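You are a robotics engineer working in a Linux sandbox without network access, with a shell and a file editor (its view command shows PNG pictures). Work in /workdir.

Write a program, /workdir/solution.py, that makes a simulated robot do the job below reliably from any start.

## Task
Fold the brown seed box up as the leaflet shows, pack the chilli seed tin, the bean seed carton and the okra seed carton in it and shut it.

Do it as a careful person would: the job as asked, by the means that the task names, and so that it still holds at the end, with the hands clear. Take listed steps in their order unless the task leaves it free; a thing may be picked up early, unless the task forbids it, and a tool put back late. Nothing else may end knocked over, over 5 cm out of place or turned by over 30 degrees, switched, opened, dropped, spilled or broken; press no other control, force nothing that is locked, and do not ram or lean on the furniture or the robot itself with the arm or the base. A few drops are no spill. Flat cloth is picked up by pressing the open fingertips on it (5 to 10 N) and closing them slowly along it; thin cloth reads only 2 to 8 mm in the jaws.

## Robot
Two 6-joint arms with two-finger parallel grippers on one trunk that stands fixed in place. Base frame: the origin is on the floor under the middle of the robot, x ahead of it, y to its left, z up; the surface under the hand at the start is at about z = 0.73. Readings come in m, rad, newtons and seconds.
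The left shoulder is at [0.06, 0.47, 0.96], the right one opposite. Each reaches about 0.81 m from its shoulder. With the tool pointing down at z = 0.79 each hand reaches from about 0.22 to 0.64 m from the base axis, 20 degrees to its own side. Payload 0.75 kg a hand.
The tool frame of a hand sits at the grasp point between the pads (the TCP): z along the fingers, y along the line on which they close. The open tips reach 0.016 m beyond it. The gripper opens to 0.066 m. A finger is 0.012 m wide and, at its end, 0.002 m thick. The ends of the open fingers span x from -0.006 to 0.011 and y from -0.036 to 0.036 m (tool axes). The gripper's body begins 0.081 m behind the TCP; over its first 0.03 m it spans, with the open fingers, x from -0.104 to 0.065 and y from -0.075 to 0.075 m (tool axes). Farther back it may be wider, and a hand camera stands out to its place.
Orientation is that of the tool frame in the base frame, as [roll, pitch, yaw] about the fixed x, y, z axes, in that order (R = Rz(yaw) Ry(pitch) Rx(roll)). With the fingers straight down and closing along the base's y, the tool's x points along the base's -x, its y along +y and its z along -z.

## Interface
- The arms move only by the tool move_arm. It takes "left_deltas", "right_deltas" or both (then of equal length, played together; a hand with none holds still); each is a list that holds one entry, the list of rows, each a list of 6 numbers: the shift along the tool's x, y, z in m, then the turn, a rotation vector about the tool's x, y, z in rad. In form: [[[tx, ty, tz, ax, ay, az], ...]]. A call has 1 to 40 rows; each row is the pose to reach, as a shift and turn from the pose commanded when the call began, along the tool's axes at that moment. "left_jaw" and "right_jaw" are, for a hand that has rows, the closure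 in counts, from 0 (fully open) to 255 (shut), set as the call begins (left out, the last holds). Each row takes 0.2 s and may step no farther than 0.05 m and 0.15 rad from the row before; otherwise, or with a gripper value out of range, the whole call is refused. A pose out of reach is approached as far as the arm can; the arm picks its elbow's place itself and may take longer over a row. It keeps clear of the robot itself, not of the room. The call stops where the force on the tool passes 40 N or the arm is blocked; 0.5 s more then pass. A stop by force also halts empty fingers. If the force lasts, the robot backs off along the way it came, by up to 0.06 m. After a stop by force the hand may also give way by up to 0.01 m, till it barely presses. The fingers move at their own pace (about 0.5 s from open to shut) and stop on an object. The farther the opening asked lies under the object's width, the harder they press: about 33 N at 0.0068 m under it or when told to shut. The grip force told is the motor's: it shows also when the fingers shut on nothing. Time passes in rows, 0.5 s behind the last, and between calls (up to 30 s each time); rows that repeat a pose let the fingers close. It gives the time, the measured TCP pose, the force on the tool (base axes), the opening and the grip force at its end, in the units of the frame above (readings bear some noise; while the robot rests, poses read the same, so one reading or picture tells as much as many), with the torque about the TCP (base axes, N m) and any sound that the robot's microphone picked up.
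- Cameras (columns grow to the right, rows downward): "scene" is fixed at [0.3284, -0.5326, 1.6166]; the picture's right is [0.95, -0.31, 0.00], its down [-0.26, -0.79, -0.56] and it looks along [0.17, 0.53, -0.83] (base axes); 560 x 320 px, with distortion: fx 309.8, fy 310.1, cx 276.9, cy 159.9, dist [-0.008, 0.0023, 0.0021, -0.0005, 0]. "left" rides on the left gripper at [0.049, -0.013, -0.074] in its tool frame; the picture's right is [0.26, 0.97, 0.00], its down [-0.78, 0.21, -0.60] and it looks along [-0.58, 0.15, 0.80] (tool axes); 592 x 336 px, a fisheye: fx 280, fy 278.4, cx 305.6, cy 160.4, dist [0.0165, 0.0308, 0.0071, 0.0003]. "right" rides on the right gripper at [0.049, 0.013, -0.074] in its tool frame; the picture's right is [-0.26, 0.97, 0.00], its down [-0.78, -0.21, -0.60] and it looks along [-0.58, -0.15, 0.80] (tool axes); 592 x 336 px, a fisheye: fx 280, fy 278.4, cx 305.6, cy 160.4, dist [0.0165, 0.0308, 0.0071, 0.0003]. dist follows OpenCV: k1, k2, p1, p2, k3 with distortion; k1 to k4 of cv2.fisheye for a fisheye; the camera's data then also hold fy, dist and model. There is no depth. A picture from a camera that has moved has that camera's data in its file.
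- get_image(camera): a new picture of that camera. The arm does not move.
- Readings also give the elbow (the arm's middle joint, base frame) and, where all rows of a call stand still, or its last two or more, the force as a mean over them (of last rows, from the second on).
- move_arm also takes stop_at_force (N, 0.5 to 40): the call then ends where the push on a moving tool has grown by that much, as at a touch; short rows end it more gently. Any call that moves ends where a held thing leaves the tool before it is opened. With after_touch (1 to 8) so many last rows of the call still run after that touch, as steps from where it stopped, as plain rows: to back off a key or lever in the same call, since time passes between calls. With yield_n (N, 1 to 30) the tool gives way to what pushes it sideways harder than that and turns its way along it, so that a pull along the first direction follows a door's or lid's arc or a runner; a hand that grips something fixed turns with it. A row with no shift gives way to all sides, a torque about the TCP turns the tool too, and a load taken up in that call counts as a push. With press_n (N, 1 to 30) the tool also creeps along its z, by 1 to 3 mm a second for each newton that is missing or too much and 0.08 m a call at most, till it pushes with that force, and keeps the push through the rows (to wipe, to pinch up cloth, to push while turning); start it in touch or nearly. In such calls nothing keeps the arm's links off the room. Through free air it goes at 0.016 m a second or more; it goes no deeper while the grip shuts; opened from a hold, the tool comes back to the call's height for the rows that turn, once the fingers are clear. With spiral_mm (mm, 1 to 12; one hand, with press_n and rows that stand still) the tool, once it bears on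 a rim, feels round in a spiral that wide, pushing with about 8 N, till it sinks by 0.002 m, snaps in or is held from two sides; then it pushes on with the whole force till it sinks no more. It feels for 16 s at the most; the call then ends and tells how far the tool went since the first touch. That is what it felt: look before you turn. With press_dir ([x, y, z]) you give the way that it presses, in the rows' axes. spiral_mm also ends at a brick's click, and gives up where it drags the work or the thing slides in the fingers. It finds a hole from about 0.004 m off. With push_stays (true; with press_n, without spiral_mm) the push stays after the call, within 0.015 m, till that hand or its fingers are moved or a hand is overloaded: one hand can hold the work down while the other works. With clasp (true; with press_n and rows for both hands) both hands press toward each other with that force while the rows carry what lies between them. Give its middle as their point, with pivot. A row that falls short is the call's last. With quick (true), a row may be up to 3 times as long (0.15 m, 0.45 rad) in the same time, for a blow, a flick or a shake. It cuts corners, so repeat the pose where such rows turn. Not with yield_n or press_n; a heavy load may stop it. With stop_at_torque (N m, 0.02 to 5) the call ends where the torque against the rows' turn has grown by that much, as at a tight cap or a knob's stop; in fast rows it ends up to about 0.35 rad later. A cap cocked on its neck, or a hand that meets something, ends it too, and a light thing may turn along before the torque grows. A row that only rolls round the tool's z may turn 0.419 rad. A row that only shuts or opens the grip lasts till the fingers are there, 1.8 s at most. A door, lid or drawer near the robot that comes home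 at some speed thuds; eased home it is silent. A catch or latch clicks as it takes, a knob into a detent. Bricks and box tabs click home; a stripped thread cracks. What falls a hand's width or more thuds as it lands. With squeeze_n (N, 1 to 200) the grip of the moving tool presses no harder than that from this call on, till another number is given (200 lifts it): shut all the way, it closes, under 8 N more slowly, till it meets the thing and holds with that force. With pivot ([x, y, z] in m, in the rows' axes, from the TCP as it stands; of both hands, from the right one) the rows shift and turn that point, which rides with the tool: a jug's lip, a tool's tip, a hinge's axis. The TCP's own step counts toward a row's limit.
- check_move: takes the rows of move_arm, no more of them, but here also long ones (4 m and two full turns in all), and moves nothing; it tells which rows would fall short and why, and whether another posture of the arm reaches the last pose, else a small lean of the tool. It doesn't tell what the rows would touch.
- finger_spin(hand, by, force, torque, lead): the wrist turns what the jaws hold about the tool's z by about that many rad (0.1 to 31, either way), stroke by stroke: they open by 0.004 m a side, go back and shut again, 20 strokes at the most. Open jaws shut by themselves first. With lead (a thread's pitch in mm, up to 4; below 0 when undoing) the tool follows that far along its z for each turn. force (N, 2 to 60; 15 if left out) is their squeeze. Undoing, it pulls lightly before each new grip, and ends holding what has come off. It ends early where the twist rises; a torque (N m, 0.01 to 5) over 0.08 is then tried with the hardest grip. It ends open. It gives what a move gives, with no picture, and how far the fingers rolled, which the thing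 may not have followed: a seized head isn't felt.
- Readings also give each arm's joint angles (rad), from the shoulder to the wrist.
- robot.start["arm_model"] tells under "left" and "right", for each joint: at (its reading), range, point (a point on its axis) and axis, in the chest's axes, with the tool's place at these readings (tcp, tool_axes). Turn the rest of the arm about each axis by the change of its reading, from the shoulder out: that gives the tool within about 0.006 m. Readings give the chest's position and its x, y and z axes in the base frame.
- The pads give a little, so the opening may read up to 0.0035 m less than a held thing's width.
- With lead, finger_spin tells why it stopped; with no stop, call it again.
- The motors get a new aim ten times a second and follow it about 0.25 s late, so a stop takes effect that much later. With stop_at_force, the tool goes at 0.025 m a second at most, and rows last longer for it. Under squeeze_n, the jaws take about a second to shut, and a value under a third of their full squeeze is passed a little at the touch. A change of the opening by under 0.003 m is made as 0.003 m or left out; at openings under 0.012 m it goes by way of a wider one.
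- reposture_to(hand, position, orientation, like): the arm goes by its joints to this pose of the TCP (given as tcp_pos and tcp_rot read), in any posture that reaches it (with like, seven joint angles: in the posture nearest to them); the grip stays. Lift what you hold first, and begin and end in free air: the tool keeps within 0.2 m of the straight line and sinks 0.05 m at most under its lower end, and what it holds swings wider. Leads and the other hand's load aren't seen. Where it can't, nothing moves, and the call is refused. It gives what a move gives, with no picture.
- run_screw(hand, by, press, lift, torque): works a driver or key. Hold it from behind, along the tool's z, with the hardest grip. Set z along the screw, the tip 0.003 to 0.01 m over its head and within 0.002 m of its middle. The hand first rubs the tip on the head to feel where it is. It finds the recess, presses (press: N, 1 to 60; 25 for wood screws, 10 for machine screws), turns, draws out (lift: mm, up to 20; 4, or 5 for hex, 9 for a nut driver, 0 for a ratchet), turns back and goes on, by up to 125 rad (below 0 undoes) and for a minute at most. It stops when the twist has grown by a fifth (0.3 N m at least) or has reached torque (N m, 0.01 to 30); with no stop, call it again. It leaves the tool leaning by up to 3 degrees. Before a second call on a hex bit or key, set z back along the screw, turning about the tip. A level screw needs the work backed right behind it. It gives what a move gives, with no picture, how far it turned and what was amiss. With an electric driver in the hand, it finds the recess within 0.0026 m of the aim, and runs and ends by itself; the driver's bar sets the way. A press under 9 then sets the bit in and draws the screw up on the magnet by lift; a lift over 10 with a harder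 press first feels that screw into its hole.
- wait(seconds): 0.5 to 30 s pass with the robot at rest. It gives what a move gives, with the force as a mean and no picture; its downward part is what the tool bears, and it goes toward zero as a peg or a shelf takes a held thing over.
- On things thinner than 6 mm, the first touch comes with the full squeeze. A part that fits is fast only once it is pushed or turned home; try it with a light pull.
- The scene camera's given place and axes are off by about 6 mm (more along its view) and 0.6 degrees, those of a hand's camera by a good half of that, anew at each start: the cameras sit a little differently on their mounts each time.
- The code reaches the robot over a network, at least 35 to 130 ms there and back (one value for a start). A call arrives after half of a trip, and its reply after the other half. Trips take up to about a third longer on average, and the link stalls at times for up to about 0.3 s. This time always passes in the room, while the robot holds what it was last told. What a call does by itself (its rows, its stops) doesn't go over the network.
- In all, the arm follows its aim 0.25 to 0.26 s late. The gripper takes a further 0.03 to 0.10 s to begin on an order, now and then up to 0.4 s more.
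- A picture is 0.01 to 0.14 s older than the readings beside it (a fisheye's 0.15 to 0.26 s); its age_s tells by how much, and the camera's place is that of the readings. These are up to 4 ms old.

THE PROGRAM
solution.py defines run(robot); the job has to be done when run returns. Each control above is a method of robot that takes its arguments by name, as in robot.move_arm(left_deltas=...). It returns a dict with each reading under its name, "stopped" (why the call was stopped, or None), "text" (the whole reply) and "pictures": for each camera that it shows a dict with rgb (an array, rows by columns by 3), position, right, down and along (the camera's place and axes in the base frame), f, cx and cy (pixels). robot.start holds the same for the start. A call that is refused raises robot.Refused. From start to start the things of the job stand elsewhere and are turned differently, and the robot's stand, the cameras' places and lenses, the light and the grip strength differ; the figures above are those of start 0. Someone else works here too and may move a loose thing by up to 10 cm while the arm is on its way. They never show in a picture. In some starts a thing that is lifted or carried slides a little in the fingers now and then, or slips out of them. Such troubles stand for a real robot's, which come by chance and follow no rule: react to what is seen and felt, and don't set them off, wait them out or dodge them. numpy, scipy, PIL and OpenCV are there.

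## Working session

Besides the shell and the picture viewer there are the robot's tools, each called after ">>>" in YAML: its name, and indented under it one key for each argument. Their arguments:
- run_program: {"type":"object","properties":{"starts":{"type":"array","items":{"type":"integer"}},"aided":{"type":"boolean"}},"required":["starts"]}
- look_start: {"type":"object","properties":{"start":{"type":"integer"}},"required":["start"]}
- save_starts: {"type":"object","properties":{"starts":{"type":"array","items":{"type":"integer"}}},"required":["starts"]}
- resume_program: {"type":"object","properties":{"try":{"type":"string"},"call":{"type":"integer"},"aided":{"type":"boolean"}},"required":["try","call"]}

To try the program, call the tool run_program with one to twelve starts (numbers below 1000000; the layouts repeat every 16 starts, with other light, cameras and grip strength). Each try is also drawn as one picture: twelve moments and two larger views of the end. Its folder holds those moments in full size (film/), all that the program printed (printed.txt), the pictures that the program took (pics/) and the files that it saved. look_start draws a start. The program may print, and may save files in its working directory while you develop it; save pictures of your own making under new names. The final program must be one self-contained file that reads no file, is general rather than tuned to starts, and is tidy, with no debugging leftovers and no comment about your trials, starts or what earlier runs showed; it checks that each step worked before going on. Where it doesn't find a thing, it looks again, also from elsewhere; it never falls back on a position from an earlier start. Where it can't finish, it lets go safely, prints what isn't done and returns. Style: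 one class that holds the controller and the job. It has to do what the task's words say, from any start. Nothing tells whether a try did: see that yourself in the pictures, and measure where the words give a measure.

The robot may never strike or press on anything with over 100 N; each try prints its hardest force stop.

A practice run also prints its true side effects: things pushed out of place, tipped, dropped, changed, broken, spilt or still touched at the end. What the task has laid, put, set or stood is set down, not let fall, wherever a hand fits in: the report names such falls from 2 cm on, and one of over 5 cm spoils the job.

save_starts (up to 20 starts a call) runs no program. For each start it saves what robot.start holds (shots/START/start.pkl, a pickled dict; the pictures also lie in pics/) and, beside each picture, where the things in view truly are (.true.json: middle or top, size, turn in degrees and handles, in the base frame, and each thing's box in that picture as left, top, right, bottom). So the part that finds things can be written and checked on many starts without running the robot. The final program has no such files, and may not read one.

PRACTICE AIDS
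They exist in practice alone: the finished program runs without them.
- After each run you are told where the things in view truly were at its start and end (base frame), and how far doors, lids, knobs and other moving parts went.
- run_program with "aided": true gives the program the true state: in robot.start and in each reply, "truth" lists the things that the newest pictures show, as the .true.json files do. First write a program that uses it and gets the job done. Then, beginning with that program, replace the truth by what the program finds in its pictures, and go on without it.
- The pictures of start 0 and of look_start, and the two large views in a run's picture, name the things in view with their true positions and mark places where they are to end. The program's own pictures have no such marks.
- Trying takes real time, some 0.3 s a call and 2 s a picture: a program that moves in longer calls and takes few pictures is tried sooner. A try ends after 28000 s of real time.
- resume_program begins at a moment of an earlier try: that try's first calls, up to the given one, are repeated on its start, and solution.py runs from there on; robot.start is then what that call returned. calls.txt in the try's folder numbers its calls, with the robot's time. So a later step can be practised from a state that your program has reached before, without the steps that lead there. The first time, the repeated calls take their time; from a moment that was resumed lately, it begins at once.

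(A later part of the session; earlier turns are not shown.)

```bash
cd /workdir && ls && wc -l *.py *.sh && cat lib0.py && cat kin0.py && cat cal0.py
```

```text
all.py
an1.py
an2.py
an3.py
an4.py
an5.py
an6.py
cal0.py
ctl0.py
ctl1.py
dry.py
e1.py
e2.py
e3.py
e4.py
e5.py
e6.py
e7.py
e8.py
fits.pkl
geo.py
h1.py
kin0.py
last.sh
lib0.py
mk.sh
mont.py
mounts.pkl
pics
runs
shots
solution.py
start0
top.py
tr.py
v
vis0.py
vis1.py
    2 all.py
   23 an1.py
    9 an2.py
   29 an3.py
   26 an4.py
   46 an5.py
   31 an6.py
    2 cal0.py
   73 ctl0.py
  106 ctl1.py
   36 dry.py
   13 e1.py
   19 e2.py
   22 e3.py
   29 e4.py
   20 e5.py
    9 e6.py
   19 e7.py
    9 e8.py
   41 geo.py
   41 h1.py
   37 kin0.py
   47 lib0.py
   13 mont.py
  284 solution.py
   14 top.py
    6 tr.py
   29 vis0.py
   63 vis1.py
    1 last.sh
    2 mk.sh
 1101 total
import numpy as np, cv2, pickle, time
from scipy.spatial.transform import Rotation as Rot, Slerp
np.set_printoptions(precision=4,suppress=True,linewidth=200)
def Rx(a): return Rot.from_euler('x',a,degrees=True).as_matrix()
def Ry(a): return Rot.from_euler('y',a,degrees=True).as_matrix()
def Rz(a): return Rot.from_euler('z',a,degrees=True).as_matrix()
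DOWN=np.diag([-1.,1,-1])
class Base:
    def __init__(s,robot):
        s.r=robot; s.last=robot.start
        s.cmd={h:s.pose(h) for h in ('left','right')}
    def pose(s,h):
        return np.array(s.last[h+'_tcp_pos'],float),Rot.from_euler('xyz',s.last[h+'_tcp_rot']).as_matrix()
    def rows(s,paths,jaw={},vmax=0.045,**kw):
        a={}; N={h:[] for h in paths}; cur={h:s.cmd[h] for h in paths}
        for k in range(len(next(iter(paths.values())))):
            D={h:(P[k][0]-cur[h][0],Rot.from_matrix(cur[h][1].T@P[k][1]).as_rotvec()) for h,P in paths.items()}
            m=int(max(max(np.linalg.norm(d)/vmax,np.linalg.norm(v)/0.14) for d,v in D.values()))+1
            for h,(d,v) in D.items():
                N[h]+=[(cur[h][0]+d*t,cur[h][1]@Rot.from_rotvec(v*t).as_matrix()) for t in np.arange(1,m+1)/m]; cur[h]=paths[h][k]
        paths=N
        if len(N[h])>40:
            s.rows({h:v[:40] for h,v in N.items()},jaw,**kw)
            return s.last if s.last['stopped'] else s.rows({h:v[40:] for h,v in N.items()},jaw,**kw)
        for h,P in paths.items():
            p0,R0=s.cmd[h]
            a[h+'_deltas']=[[list(map(float,np.r_[R0.T@(p-p0),Rot.from_matrix(R0.T@R).as_rotvec()])) for p,R in P]]
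            if h in jaw: a[h+'_jaw']=int(jaw[h])
        s.last=s.r.move_arm(**a,**kw)
        for h,P in paths.items(): s.cmd[h]=P[-1]
        if s.last['stopped']: s.cmd={h:s.pose(h) for h in s.cmd}
        return s.last
    def go(s,step=0.04,ang=0.13,jaw={},n=1,hold=0,kw={},**T):
        for h,(p,R) in T.items():
            p0,R0=s.cmd[h]
            n=max(n,int(np.ceil(np.linalg.norm(p-p0)/step)),int(np.ceil(Rot.from_matrix(R0.T@R).magnitude()/ang)))
        P={}
        for h,(p,R) in T.items():
            p0,R0=s.cmd[h]; v=Rot.from_matrix(R0.T@R).as_rotvec()
            P[h]=[(p0+(np.array(p)-p0)*t,R0@Rot.from_rotvec(v*t).as_matrix()) for t in list(np.arange(1,n+1)/n)+[1]*hold]
        for i in range(0,n+hold,40):
            s.rows({h:q[i:i+40] for h,q in P.items()},jaw,**kw)
            if s.last['stopped']: break
        return s.last
    def show(s,h,tag=''):
        p,R=s.pose(h); pc,Rc=s.cmd[h]
        print(tag,h,'t',s.last['time_s'],'p',p,'err mm',(p-pc)*1e3,'rot',np.degrees(Rot.from_matrix(R@Rc.T).as_rotvec()).round(2),'F',s.last[h+'_contact_force'],'w',s.last[h+'_gripper_width'],'q',s.last[h+'_joint angles'])
class Kin:
    def __init__(s,m,chest=(0,0,0.96)):
        k=[0,1,3,4,5,6]
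        s.at=np.array(m['at'])[k]; s.rng=np.array(m['range'])[k]
        s.pt=np.array(m['point'])[k]+chest; s.ax=np.array(m['axis'])[k]; s.ax/=np.linalg.norm(s.ax,axis=1)[:,None]
        s.tcp=np.array(m['tcp'])+chest; s.R=Rot.from_matrix(np.array(m['tool_axes']).T).as_matrix()
    def fk(s,q,jac=False):
        R=np.eye(3); t=np.zeros(3); A=[];P=[]
        Q=Rot.from_rotvec(s.ax*(q-s.at)[:,None]).as_matrix()
        for i in range(6):
            A.append(R@s.ax[i]);P.append(R@s.pt[i]+t)
            t=t+R@(s.pt[i]-Q[i]@s.pt[i]); R=R@Q[i]
        p=R@s.tcp+t
        if jac:
            A=np.array(A);P=np.array(P)
            return p,R@s.R,np.vstack([np.cross(A,p-P).T,A.T]),P
        return p,R@s.R
    def ik(s,p,R,q):
        q=np.array(q,float)
        for i in range(40):
            a,B,J,_=s.fk(q,True)
            e=np.r_[p-a,Rot.from_matrix(R@B.T).as_rotvec()]
            if np.abs(e).max()<1e-5: return q,True
            d=np.linalg.solve(J.T@J+1e-6*np.eye(6),J.T@e)
            q=np.clip(q+d*min(1,0.3/np.abs(d).max()),s.rng[:,0],s.rng[:,1])
        return q,False
def q6(r,h): return np.array(r[h+'_joint angles'])[[0,1,3,4,5,6]]
def frame(z,x):
    z=np.array(z,float);z/=np.linalg.norm(z);x=np.array(x,float);x=x-z*(x@z);x/=np.linalg.norm(x)
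    return np.c_[x,np.cross(z,x),z]
class Log:
    def __init__(s,r): s._r=r; s.log=[]; s.start=r.start; s.Refused=r.Refused
    def __getattr__(s,n):
        def f(**a):
            o=getattr(s._r,n)(**a); s.log.append((n,a,dict(o))); return o
        return f
    def save(s,**k): pickle.dump(dict(start=dict(s.start),log=s.log,**k),open('log.pkl','wb'))
CAL={(14, 'left'): [0.0185, -0.00156, 0.00368, -0.05454, 0.02389, -0.00926, -0.00268, 0.00165, 0.00449, 0.00364, 0.00655, 0.0002, 0.00705, -0.00183, -9e-05, 0.00522, -0.00048, -0.00116], (14, 'right'): [-0.02227, -0.00244, -0.00592, 0.07572, 0.00014, 0.03522, 0.00021, 0.00311, 0.00018, 0.0001, 0.00245, 0.00021, 0.00157, -0.00514, -0.00214, 0.01134, 0.00645, -0.00139], (12, 'left'): [0.00539, 0.00382, -0.00802, -0.01778, -0.00063, 0.02791, -0.00193, 0.00099, -0.00732, 0.00451, 0.00226, -0.00071, -0.00175, -0.00209, 0.0001, 0.00103, -0.00025, -0.00034], (12, 'right'): [0.00731, 0.00599, 0.00476, -0.02536, -0.03909, 0.00751, -0.00432, 0.00413, -0.00021, -0.00313, -0.00546, -0.00084, -0.00608, -0.00077, -0.00041, 0.00283, -0.00805, 0.00046], (11, 'left'): [-0.01128, -7e-05, 0.00795, 0.02977, 0.01227, 0.02738, 0.00196, -1e-05, -0.00244, -0.00081, -0.00417, -0.00082, 0.0034, -0.0014, -0.00062, -0.00136, -0.00553, 0.0007], (11, 'right'): [-0.00087, -0.00568, -0.00447, 0.00755, 0.02026, 0.00622, -0.00138, 0.00017, -0.0019, -0.00154, -0.00079, 6e-05, 0.00587, -0.00188, -0.00151, 0.0103, 0.01532, -5e-05]}
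ARMS={'left': {'at': [1.0828, 0.47735, 0.0, 0.94318, 0.0, 1.73486, 1.08053], 'range': [[-3.05433, 3.05433], [-1.81514, 1.22173], [0.0, 0.0], [0.03491, 3.10669], [-3.05433, 3.05433], [-1.8326, 2.19911], [-3.05433, 3.05433]], 'point': [[0.06, 0.47, -0.048], [0.06, 0.47, 0.0], [0.06, 0.47, 0.0], [0.1494, 0.3015, 0.2391], [0.2422, 0.1269, 0.269], [0.2885, 0.0396, 0.284], [0.2878, 0.0408, 0.1793]], 'axis': [[0.0, 0.0, -1.0], [0.8832, 0.4689, 0.0], [0.0, 0.0, 0.0], [0.8832, 0.4689, 0.0], [-0.4636, 0.8733, -0.1497], [0.8832, 0.4689, 0.0], [0.0064, -0.0122, 0.9999]], 'slides': [False, False, False, False, False, False, False], 'tcp': [0.2873, 0.042, 0.0843], 'tool_axes': [[-1.0, 0.0014, 0.0056], [0.0015, 0.9999, 0.0122], [-0.0056, 0.0122, -0.9999]]}, 'right': {'at': [0.67597, -0.0096, 0.0, 1.57499, -0.00157, 1.58685, 0.67597], 'range': [[-3.05433, 3.05433], [-1.81514, 1.22173], [0.0, 0.0], [0.03491, 3.10669], [-3.05433, 3.05433], [-1.8326, 2.19911], [-3.05433, 3.05433]], 'point': [[0.06, -0.47, -0.0481], [0.06, -0.47, 0.0], [0.06, -0.47, 0.0], [0.1042, -0.4346, 0.3006], [0.2602, -0.3094, 0.3016], [0.3382, -0.2469, 0.3022], [0.3375, -0.2477, 0.1975]], 'axis': [[0.0, 0.0, 1.0], [-0.6256, 0.7802, 0.0], [0.0, 0.0, 0.0], [-0.6256, 0.7802, 0.0], [0.7801, 0.6256, 0.0054], [-0.6256, 0.7802, -0.0016], [-0.0073, -0.0079, -0.9999]], 'slides': [False, False, False, False, False, False, False], 'tcp': [0.3369, -0.2485, 0.1025], 'tool_axes': [[-1.0, 0.001, 0.0065], [0.0009, 1.0, -0.0079], [-0.0066, -0.0079, -0.9999]]}}
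```

```bash
cd /workdir && cat ctl1.py && cat geo.py && cat h1.py
```

```text
TIP=np.array([0.0027,0,0.0165])
def sd(a): return np.sin(np.radians(a))
def cd(a): return np.cos(np.radians(a))
def rv(v): return Rot.from_rotvec(v).as_matrix()
def lg(R): return Rot.from_matrix(R).as_rotvec()
class Ctl(Base):
    PLAY=np.array([2.6,20.5,7,3.3,3.1,3.3])*1e-3
    KP=np.array([150,265,227,78,37,10.])
    def __init__(s,robot,st=14):
        Base.__init__(s,robot)
        s.K={h:Kin(ARMS[h]) for h in s.cmd}
        s.cal={h:np.array(CAL[st,h]) for h in s.cmd}
        s.q={h:s.qm(h) for h in s.cmd}; s.dir={h:np.zeros(6) for h in s.cmd}
        s.aim={h:s.tip(h)+(np.zeros(3),) for h in s.cmd}; s.cnt={h:0 for h in s.cmd}; s.n0=0
    def keep(s,name):
        print('KEEP',name,s.n0+len(s.r.log))
        pickle.dump({k:v for k,v in s.__dict__.items() if k not in('r','K','last')}|dict(n0=s.n0+len(s.r.log)),open(f'keep_{name}.pkl','wb'))
    def qm(s,h): return s.K[h].ik(*s.pose(h),q6(s.last,h))[0]
    def ftrue(s,h,q):
        c=s.cal[h];K=s.K[h];p,R=K.fk(q+c[:6]);Q=rv(c[15:]);return K.pt[1]+c[12:15]+Q@(p+R@TIP-K.pt[1]),Q@R
    def itrue(s,h,p,R,q):
        c=s.cal[h];K=s.K[h];Q=rv(c[15:]).T;q,ok=K.ik(K.pt[1]+Q@(p-R@TIP-K.pt[1]-c[12:15]),Q@R,q+c[:6]);return q-c[:6],ok
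    def tip(s,h): return s.ftrue(h,s.qm(h))
    def force(s,h,off=0):
        t,R,J,_=s.K[h].fk(s.qm(h),True); tau=J.T@np.r_[s.last[h+'_contact_force'],s.last[h+'_torque']]
        A=(J[:3]+np.cross(J[3:].T,R@(TIP+off)).T).T; w=1/(s.PLAY*s.KP+0.08)
        return np.linalg.lstsq(A*w[:,None],tau*w,rcond=None)[0]
    def comp(s,h,p,R,F):
        K=s.K[h]; q,ok=s.itrue(h,p,R,s.q[h])
        if not ok: raise RuntimeError(f'reach {h} {p} {q}')
        s.sing=min(getattr(s,'sing',9),abs(q[4]))
        s.dir[h]=np.clip(s.dir[h]+(q-s.q[h])/0.002,-1,1); s.q[h]=q
        t,_,J,P=K.fk(q,True)
        M=[(1,(P[1]+P[2])/2,0.8),(2,(P[2]+P[4])/2,0.74),(5,(P[4]+t)/2,0.75)]
        g=np.array([sum(m*np.cross(c-P[j],[0,0,-9.81])@J[3:,j] for k,c,m in M if k>=j) for j in range(6)])
        return K.fk(q+s.dir[h]*s.PLAY-g*[0,3.4e-3,2.2e-3,0,0,0]+J[:3].T@F/s.KP)
    def play(s,paths,jaw={},free=(),**kw):
        n=len(next(iter(paths.values())))
        P={h:[s.comp(h,*x) for x in v] for h,v in paths.items()}
        if 'DRY' in globals(): s.r._r.dry(s,paths,jaw)
        for i in range(0,n,40):
            s.rows({h:v[i:i+40] for h,v in P.items()},{h:np.clip(round(255*(1-w/66)),0,255) for h,w in jaw.items()},**kw)
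            x=[l for l in s.last['text'].split('\n') if not l.startswith(('left_','right_','chest','time','truth','stops so far'))and 'allow' not in l]
            if x: print('NOTE',[l[:200] for l in x]); s.cnt={h:0 for h in s.cmd}; free=()
            if x and getattr(s,'strict',1): s.st('abort','left','right'); s.pic('left','right'); raise SystemError
        if s.sing<0.15: print('sing',round(s.sing,2))
        s.sing=9
        for h,v in paths.items():
            s.aim[h]=v[-1]
            if free is True or h in free:
                s.cnt[h]+=1; K=s.K[h]; g=max(0.3,1/s.cnt[h]); a,A=K.fk(s.q[h]); m,M=s.pose(h)
                s.cmd[h]=(s.cmd[h][0]+g*(m-a),rv(g*lg(M@A.T))@s.cmd[h][1])
    def full(s,t,prev):
        t=t if isinstance(t,tuple) else (t,)
        F=t[2] if len(t)>2 else 0
        return np.array(t[0],float),prev[1] if len(t)<2 or t[1] is None else t[1],np.array([0,0,-F]) if np.isscalar(F) else np.array(F)
    def mv(s,step=0.025,ang=0.09,jaw={},n=1,hold=0,free=(),kw={},**T):
        T={h:t if isinstance(t,list) else [t] for h,t in T.items()}; P={h:[] for h in T}; cur=dict(s.aim)
        for k in range(max(map(len,T.values()))):
            nx={h:s.full(t[k],cur[h]) if k<len(t) else cur[h] for h,t in T.items()}
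            m=max([n]+[int(np.ceil(max(np.linalg.norm(nx[h][0]-cur[h][0])/step,np.linalg.norm(lg(cur[h][1].T@nx[h][1]))/ang))) for h in T])
            for h in T:
                (p0,R0,F0),(p,R,F)=cur[h],nx[h]; v=lg(R0.T@R)
                P[h]+=[(p0+(p-p0)*t,R0@rv(v*t),F0+(F-F0)*t) for t in np.arange(1,m+1)/m]; cur[h]=nx[h]
        s.play({h:v+v[-1:]*hold for h,v in P.items()},jaw,free,**kw)
    def mvq(s,jaw={},hold=1,**T):
        n=1; Q={}
        for h,t in T.items():
            best=None
            for r in (-2,0,2):
                q,ok=s.itrue(h,t[0],t[1],np.array([.8,.5,1.3,0,1.2,r]))
                if ok and q[4]>0 and (best is None or abs(q[5]-s.q[h][5])<abs(best[5]-s.q[h][5])): best=q
            if best is None: raise RuntimeError(f'reach {h} {t[0]} {q}')
            q=Q[h]=best
            while True:
                P=[s.K[h].fk(s.q[h]+(q-s.q[h])*t) for t in np.arange(n+1)/n]
                if all(np.linalg.norm(a[0]-c[0])<0.028 and Rot.from_matrix(a[1].T@c[1]).magnitude()<0.1 for a,c in zip(P,P[1:])): break
                n+=1+n//5
        s.play({h:[s.ftrue(h,s.q[h]+(q-s.q[h])*t)+(np.zeros(3),) for t in list(np.arange(1,n+1)/n)+[1]*hold] for h,q in Q.items()},jaw,True)
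    def tr(s):
        s.TR=getattr(s,'TR',{})|{t['name'].replace('brown seed box','').strip():t for t in s.last.get('truth',[])}; return s.TR
    def say(s,**a):
        if 'DRY' in globals(): s.r._r.set(a)
    def st(s,tag,*hs):
        if 'DRY' in globals(): return print('--',tag)
        T=s.tr(); o=f'{tag} #{s.n0+len(s.r.log)}'; f=lambda v,d=0:','.join(f'{x:.{d}f}' for x in v)
        for h in hs:
            p=s.tip(h)[0]; o+=f" | {h[0]} {f((p-s.B[0])@s.B[1]*1e3,1)} e {f((p-s.aim[h][0])@s.B[1]*1e3)} F {f(np.array(s.last[h+'_contact_force'])@s.B[1])} w{s.last[h+'_gripper_width']*1e3:.1f}"
        if '' in T: o+=f" | box {f((np.array(T['']['centre'])-s.B[0])@s.B[1]*1e3)} y{T['']['yaw']:.0f} t{T['']['tilt']:.0f}"
        o+=' '+' '.join(f"{''.join(w[0] for w in n.split())}={t['now']:.0f}" for n,t in sorted(T.items()) if abs(t.get('now',0))>0.6)
        print(o)
    def boxtruth(s):
        t=s.tr()['']; s.B=(np.array([*t['centre'][:2],0.73]),Rz(t['yaw']))
    def W(s,x,y,z): return s.B[0]+s.B[1]@np.array([x,y,z])*1e-3
    def O(s,z,x): return s.B[1]@frame(z,x)
    def pic(s,*cs):
        for c in cs: r=s.r.get_image(camera=c)
        if 'truth' in r: s.last=dict(s.last,truth=r['truth'])
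def run(robot):
    robot=Log(robot); b=Ctl(robot)
    if 'KEPT' in globals(): b.__dict__.update(pickle.loads(KEPT))
    import sys,traceback
    o=sys.stdout; sys.stdout=open('out.txt','w')
    try: exp(b)
    except Exception: traceback.print_exc(file=sys.stdout,limit=4)
    finally: sys.stdout.close(); sys.stdout=o; robot.save()
def _rect(x,y0,y1): return [(-x,y0),(x,y0),(x,y1),(-x,y1)]
PAN={'base':(None,None,None,_rect(91.5,-71.5,71.5)),
 'front wall':('base',(0,-71.5),(-1,0),_rect(89,-119.5,-71.5)),
 'wall top':('front wall',(0,-119.5),(-1,0),_rect(88.2,-126.5,-119.5)),
 'inner wall':('wall top',(0,-126.5),(-1,0),_rect(88.2,-171,-126.5)),
 'back wall':('base',(0,71.5),(1,0),_rect(89,71.5,119.5)),
 'lid':('back wall',(0,119.5),(1,0),_rect(87,119.5,252.5)),
 'lid flap':('lid',(0,252.5),(1,0),[(-82,252.5),(82,252.5),(70.5,292.5),(-70.5,292.5)])}
for _s,_n in((1,'right '),(-1,'left ')):
    _m=lambda P:[(x*_s,y) for x,y in P][::_s]
    PAN[_n+'side']=('base',(91.5*_s,0),(0,-_s),_m([(91.5,-68),(138.7,-68),(138.7,68),(91.5,68)]))
    PAN[_n+'front ear']=(_n+'side',(0,-68),(-1,0),_m([(94,-126.7),(127.5,-126.7),(138.7,-106.5),(138.7,-68),(94,-68)]))
    PAN[_n+'back ear']=(_n+'side',(0,68),(1,0),_m([(94,68),(138.7,68),(138.7,103),(127.5,124.6),(94,124.6)]))
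    PAN[_n+'lid wing']=('lid',(87*_s,0),(0,-_s),_m([(87,126),(96,126.5),(106,135),(115.6,147.5),(126.3,170),(126.3,231),(87,246.5)]))
def frames(ang):
    T={'base':(np.eye(3),np.zeros(3))}
    for n,(par,c,ax,_) in PAN.items():
        if par:
            R,t=T[par]; Q=Rot.from_rotvec(np.r_[ax,0]*np.radians(ang.get(n,0))).as_matrix(); c=np.r_[c,1.5]
            T[n]=(R@Q,t+R@(c-Q@c))
    return T
def _box(x,y,d,st=6):
    g=np.stack(np.meshgrid(*[np.linspace(a,b,max(2,int(abs(b-a)/st)+1)) for a,b in(x,y,d)],indexing='ij'),-1).reshape(-1,3); return g*[1,1,-1]
def gripper(w):
    G={'rail':_box((-28,22),(-62,62),(97,127),4),'mount':_box((-28,22),(-42-w/2,42+w/2),(82,100),4),'cam':_box((20,62),(-25,25),(78,127),4),'dummy':_box((-107,-25),(-25,25),(97,127),4),'wrist':_box((-35,30),(-35,35),(127,240),10)}
    for s in(1,-1):
        G['f+' if s>0 else 'f-']=np.array([(x,s*(w/2+y),-d) for d in np.arange(0,97,2.5) for x in np.linspace(-4.9-.344*min(d,62),4.9+.213*min(d,70),2+int(d/10)) for y in(.09*min(d,60),2.5+.39*min(d,60))])
    return G
def touches(T,p,R,w,m=1.0):
    out=set()
    for g,P in gripper(w).items():
        X=p+P@R.T
        if X[:,2].min()<(-3 if g[0]=='f' else 22): out.add(f'{g}:z')
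        for n,(Q,t) in T.items():
            L=(X-t)@Q; L=L[np.abs(L[:,2]-1.5)<1.5+m]
            if len(L):
                A=np.array(PAN[n][3]);D=np.roll(A,-1,0)-A;D/=np.linalg.norm(D,axis=1)[:,None]
                if (((L[:,None,1]-A[:,1])*D[:,0]-(L[:,None,0]-A[:,0])*D[:,1])>-m).all(1).any(): out.add(g+':'+''.join(x[0] for x in n.split()))
    return out
import functools
gripper=functools.lru_cache(None)(gripper)
H={1:'right',-1:'left'}
V=lambda *a:np.array(a,float)
def PO(b,s,p,tilt,w=0,F=0,yaw=0,roll=0,lean=0,flip=0,d=0):
    """mirror-symmetric pose; tool leans by tilt with tips pointing to -x (yaw 0) / +y (yaw 90); roll 0: closing axis in the vertical plane; w: opening, the lower finger is the point"""
    R=Rz(-yaw)@frame([-sd(tilt),0,-cd(tilt)],[0,-1,0])@Ry(-lean)@Rz(roll)
    p=np.array(p,float)+R[:,1]*(w/2+2.5*np.sign(w))+R[:,2]*d; R=R@Rz(180*flip); F=V(0,0,-F) if np.isscalar(F) else np.array(F)
    if s<0: M=np.diag([-1,1,1]); p=M@p; F=M@F; R=M@R@np.diag([1,-1,1])
    return b.W(*p),b.B[1]@R,b.B[1]@F
def go(b,s,T,w=None,**k): b.mv(**{H[s]:T},jaw={} if w is None else {H[s]:w},**k)
def both(b,f,w=None,**k): b.mv(**{H[s]:f(s) for s in H},jaw={} if w is None else {h:w for h in H.values()},**k)
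def wait(b,t):
    while t>0: b.last=b.r.wait(seconds=min(t,30)); t-=30
def lift(b,s,name,E,n,C,ax,hold,tilt,yaw=0,Fp=12,Ft=3,A=36,w=30,N=22,hy=0,ht=30,vm=.002,F0=None,dn=2,lean=0,flip=0):
    E=V(*E,0);n=V(*n,0);C=V(*C,0);ax=V(*ax,0); h=H[s]; F0=F0 or Fp
    P=lambda p,F=0:PO(b,s,p+V(0,0,4.9*abs(sd(lean)))-n*(2.5*cd(tilt)+4.9*abs(n@V(sd(yaw),cd(yaw),0))),tilt,w,F,yaw,lean=lean,flip=flip); Q=lambda z,F=0:PO(b,-s,(-hold[0],hold[1],z),ht,0,F,hy); Z=V(0,0,1)
    def pr():
        p,R=b.tip(h); p=(p+R@V(0,-s*b.last[h+'_gripper_width']/2,0)-b.B[0])@b.B[1]*1e3*[s,1,1]; a=b.tr()[name]['now']
        p=rv(-ax*np.radians(a))@(p-C-1.5*Z)+C+1.5*Z-E
        print(f'{a:.0f}deg r{p@n:.1f} z{p[2]:.1f}',(np.array(b.last[h+'_contact_force'])@b.B[1]*[s,1,1]).round(),end=' | ')
    b.mv(**{H[s]:[P(E-5*n+75*Z),P(E-5*n+12*Z)],H[-s]:[Q(75),Q(15)]},jaw={H[s]:w,H[-s]:0},free=True,hold=1)
    if name not in b.tr(): b.pic(h)
    b.mv(**{H[s]:[P(E-5*n+3*Z),P(E-5*n,dn)],H[-s]:[Q(3),Q(3,N)]},n=2); print(name,tilt,yaw,F0,Fp,vm,end=': '); pr()
    go(b,s,[P(E,2*n-dn*Z),P(E,F0*n-dn*Z)],n=3); pr()
    T=[]
    for a in [1,2]+list(range(4,A+1,2)):
        R=rv(ax*np.radians(a)); T.append(P(C+R@(E-C),R@((F0+(Fp-F0)*min(1,a/24))*n+Ft*Z*(a/36)**.7)))
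    go(b,s,T[:7],kw=dict(vmax=vm)); pr(); go(b,s,T[7:13],kw=dict(vmax=vm)); pr(); go(b,s,T[13:],kw=dict(vmax=vm)); pr()
    p=C+R@(E-C)
    b.mv(**{h:[P(p),P(p-14*n),P(V(*p[:2],75)-14*n)],H[-s]:[Q(3,N),Q(3),Q(8),Q(75)]},n=2); b.st('\n   rest'); b.boxtruth()
    return b.tr()[name]['now']>2
def ear(b,s,e,A=150):
    h=H[s]
    def P(a,z): return PO(b,s,V(91.5,68*e,1.5)+Ry(9)@V(-40*sd(a),40*e*cd(a),z),9,roll=(180+a if e<0 else -a))
    Q=lambda z,F=0:PO(b,-s,(50,160 if e<0 else -100,z),30,0,F,0)
    b.mvq(**{h:P(0,85)[:2],H[-s]:PO(b,-s,(160,0,90),30)[:2]},jaw={h:25,H[-s]:0}); go(b,-s,Q(85))
    b.mv(**{h:P(0,28),H[-s]:Q(15)},free=True,hold=1)
    b.mv(**{h:P(0,28),H[-s]:[Q(3),Q(3,14)]},n=2,jaw={h:0})
    go(b,s,[P(a,28) for a in np.linspace(0,A,20)],ang=.2)
    wait(b,4); b.say(**{h[0]+'bf'[e<0]+'e':90})
    go(b,s,[P(130,28),P(110,28),P(95,28)],ang=.14)
    b.mv(**{h:[P(95,28),P(95,30),P(95,55),P(95,85)],H[-s]:[Q(3,14),Q(3,14),Q(3,14),Q(3),Q(8),Q(85)]},n=2,jaw={h:20}); b.st(' rest'); b.boxtruth()
```

```bash
cd /workdir && cat e6.py e7.py e8.py mk.sh last.sh dry.py
```

```text
def exp(b):
    b.boxtruth()
    b.mvq(**{H[s]:PO(b,s,(120,0,100),35)[:2] for s in H})
    for s,L in ((1,(30,40,50)),(-1,(12,22,50))):
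        for t in L:
            if lift(b,s,H[s]+' side',(138.7,0),(-1,0),(91.5,0),(0,-1),(10 if t>20 else -20,0),t,F0=10,Fp=18): break
    for s,L in ((1,((20,0),(45,0),(45,30))),(-1,((35,30),(35,0),(50,0)))):
        for t,y in L:
            if lift(b,s,H[s]+' lid wing',(126.3,185),(-1,0),(87,0),(0,-1),(10,185),t,yaw=y,hy=10,ht=40,F0=10,Fp=18): break
def exp(b):
    b.boxtruth()
    both(b,lambda s:PO(b,s,(100,100,110),30),0); both(b,lambda s:PO(b,s,(100,0,100),30),0,free=True,hold=1)
    for s in H:
        h=H[s]; Q=lambda z,F=0:PO(b,-s,(-10,0,z),27,0,F,10); P=lambda x,z,F=0,t=40:PO(b,s,(x,0,z),t,30,F)
        b.mv(**{h:[P(150,75),P(146,12)],H[-s]:[Q(75),Q(15)]},jaw={h:30,H[-s]:0},free=True,hold=1)
        b.mv(**{h:[P(146,3),P(146,0,1)],H[-s]:[Q(3),Q(3,16)]},n=2); b.pic(h)
        A=lambda a,r=36:P(91.5+r*cd(a)+4*sd(a),r*sd(a),Ry(-a)@V(0,0,5*(a/90)**.7))
        go(b,s,[P(136,0),P(135,5),A(20,42),A(35,40),A(50,38)]+[A(a) for a in(65,80,95,110)],n=2); b.st('110',h,H[-s])
        b.mv(**{h:[P(110,34),P(125,45),P(140,75)],H[-s]:[Q(3),Q(8),Q(75)]},n=2); b.say(**{h[0]+'s':55}); b.st('rest'); b.boxtruth()
    both(b,lambda s:[PO(b,s,(140,0,75),30),PO(b,s,(135,0,25),30)],0,free=True,hold=1)
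    b.keep('a')
    arc=lambda s:[PO(b,s,(91.5+36*cd(a)+4*sd(a),0,1.5+36*sd(a)-3*cd(a)),30,0,Ry(-a)@V(0,0,6*(a-45)/90)) for a in range(45,136,10)]
    for T in (0,5,10,20,30,60):
        both(b,arc,hold=1); b.st('in','right')
        if T: wait(b,T); b.st(f' {T}s','left')
        both(b,lambda s:arc(s)[::-1],hold=1); b.st('  rest')
    both(b,lambda s:PO(b,s,(135,0,80),30),60); b.pic('left','right'); b.st('end')
    b.keep('b')
def exp(b):
    b.boxtruth()
    for e in (-1,1):
        for s in H: ear(b,s,e)
    b.keep('a')
    b.mvq(right=PO(b,1,(120,-100,90),12,flip=1)[:2],left=PO(b,-1,(120,0,90),22)[:2])
    lift(b,1,'front wall',(88.2,-145),(-1,0),(0,-78),(-1,0),(-15,-45),12,lean=-12,flip=1,F0=8,Fp=10,Ft=3,A=36,ht=22)
    b.pic('right','left')
    b.keep('b')
cat lib0.py kin0.py cal0.py ctl1.py geo.py h1.py $1 > solution.py
if [ -n "$2" ]; then python3 -c "print('KEPT='+repr(open('$2','rb').read()))" >> solution.py; fi
d=$(ls -d runs/* | tail -1); echo $d; cut -c1-230 $d/out.txt; p=$(ls $d/pics/*.png | grep -v '/000_'); [ -n "$p" ] && python3 mont.py ${1:-3} ${2:-1} $p; true
"""dry run of solution.py: reach, singularity, contacts.  usage: dry.py run_dir call"""
import sys,pickle,os,numpy as np
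from scipy.spatial import cKDTree
G={'DRY':1}; exec(open('solution.py').read(),G); Rot=G['Rot']
L=pickle.load(open(sys.argv[1]+'/log.pkl','rb')); k=int(sys.argv[2]) if len(sys.argv)>2 else len(L['log'])
st=dict(L['start']); TR={t['name']:t for t in st['truth']}
for n,a,o in L['log'][:k]: st.update(o); TR.update({t['name']:t for t in o.get('truth',[])})
st['truth']=list(TR.values()); st['text']='time'; st['stopped']=None
short=lambda n:''.join(w[0] for w in n.replace('brown seed box','').split())
class R:
    start=st; Refused=Exception; w={'left':round(st['left_gripper_width']*1e3),'right':round(st['right_gripper_width']*1e3)}
    def set(s,a):
        for n,t in TR.items():
            if short(n) in a: t['now']=a[short(n)]
    def dry(s,b,paths,jaw):
        s.b=b; s.w.update(jaw); T=G['frames']({n.replace('brown seed box ',''):t.get('now',0) for n,t in TR.items()}); hit={h:set() for h in paths}; gap=999
        for i in range(len(next(iter(paths.values())))):
            X={}
            for h in s.w:
                p,Q,_=paths[h][i] if h in paths else b.aim[h]; p=(p-b.B[0])@b.B[1]*1e3; Q=b.B[1].T@Q
                if h in paths: hit[h]|=G['touches'](T,p,Q,s.w[h])
                X[h]=p+np.vstack(list(G['gripper'](s.w[h]).values()))[::3]@Q.T
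                W=b.B[0]+X[h]@b.B[1].T*1e-3
                if h in paths and ((W[:,0]<0.182)&(W[:,2]<0.822)).any(): hit[h].add('BODY')
            gap=min(gap,cKDTree(X['left']).query(X['right'],distance_upper_bound=30)[0].min())
        o=' '.join(f'{h[0]}[{" ".join(sorted(v))}]' for h,v in hit.items() if v)+(f' GAP {gap:.0f}' if gap<30 else '')
        if o: print('    ',o)
    def move_arm(s,**a):
        o=dict(st)
        for h in s.w:
            q=s.b.q[h]; p,Q=s.b.K[h].fk(q); o[h+'_tcp_pos']=p; o[h+'_tcp_rot']=Rot.from_matrix(Q).as_euler('xyz'); o[h+'_joint angles']=np.insert(q,2,0); o[h+'_gripper_width']=s.w[h]*1e-3
        s.o=o; return o
    def wait(s,**a): return s.o
    def get_image(s,**a): return {}
    def check_move(s,**a): return {'text':''}
os.makedirs('/tmp/dry',exist_ok=True); os.chdir('/tmp/dry'); G['run'](R()); print(open('out.txt').read())
```

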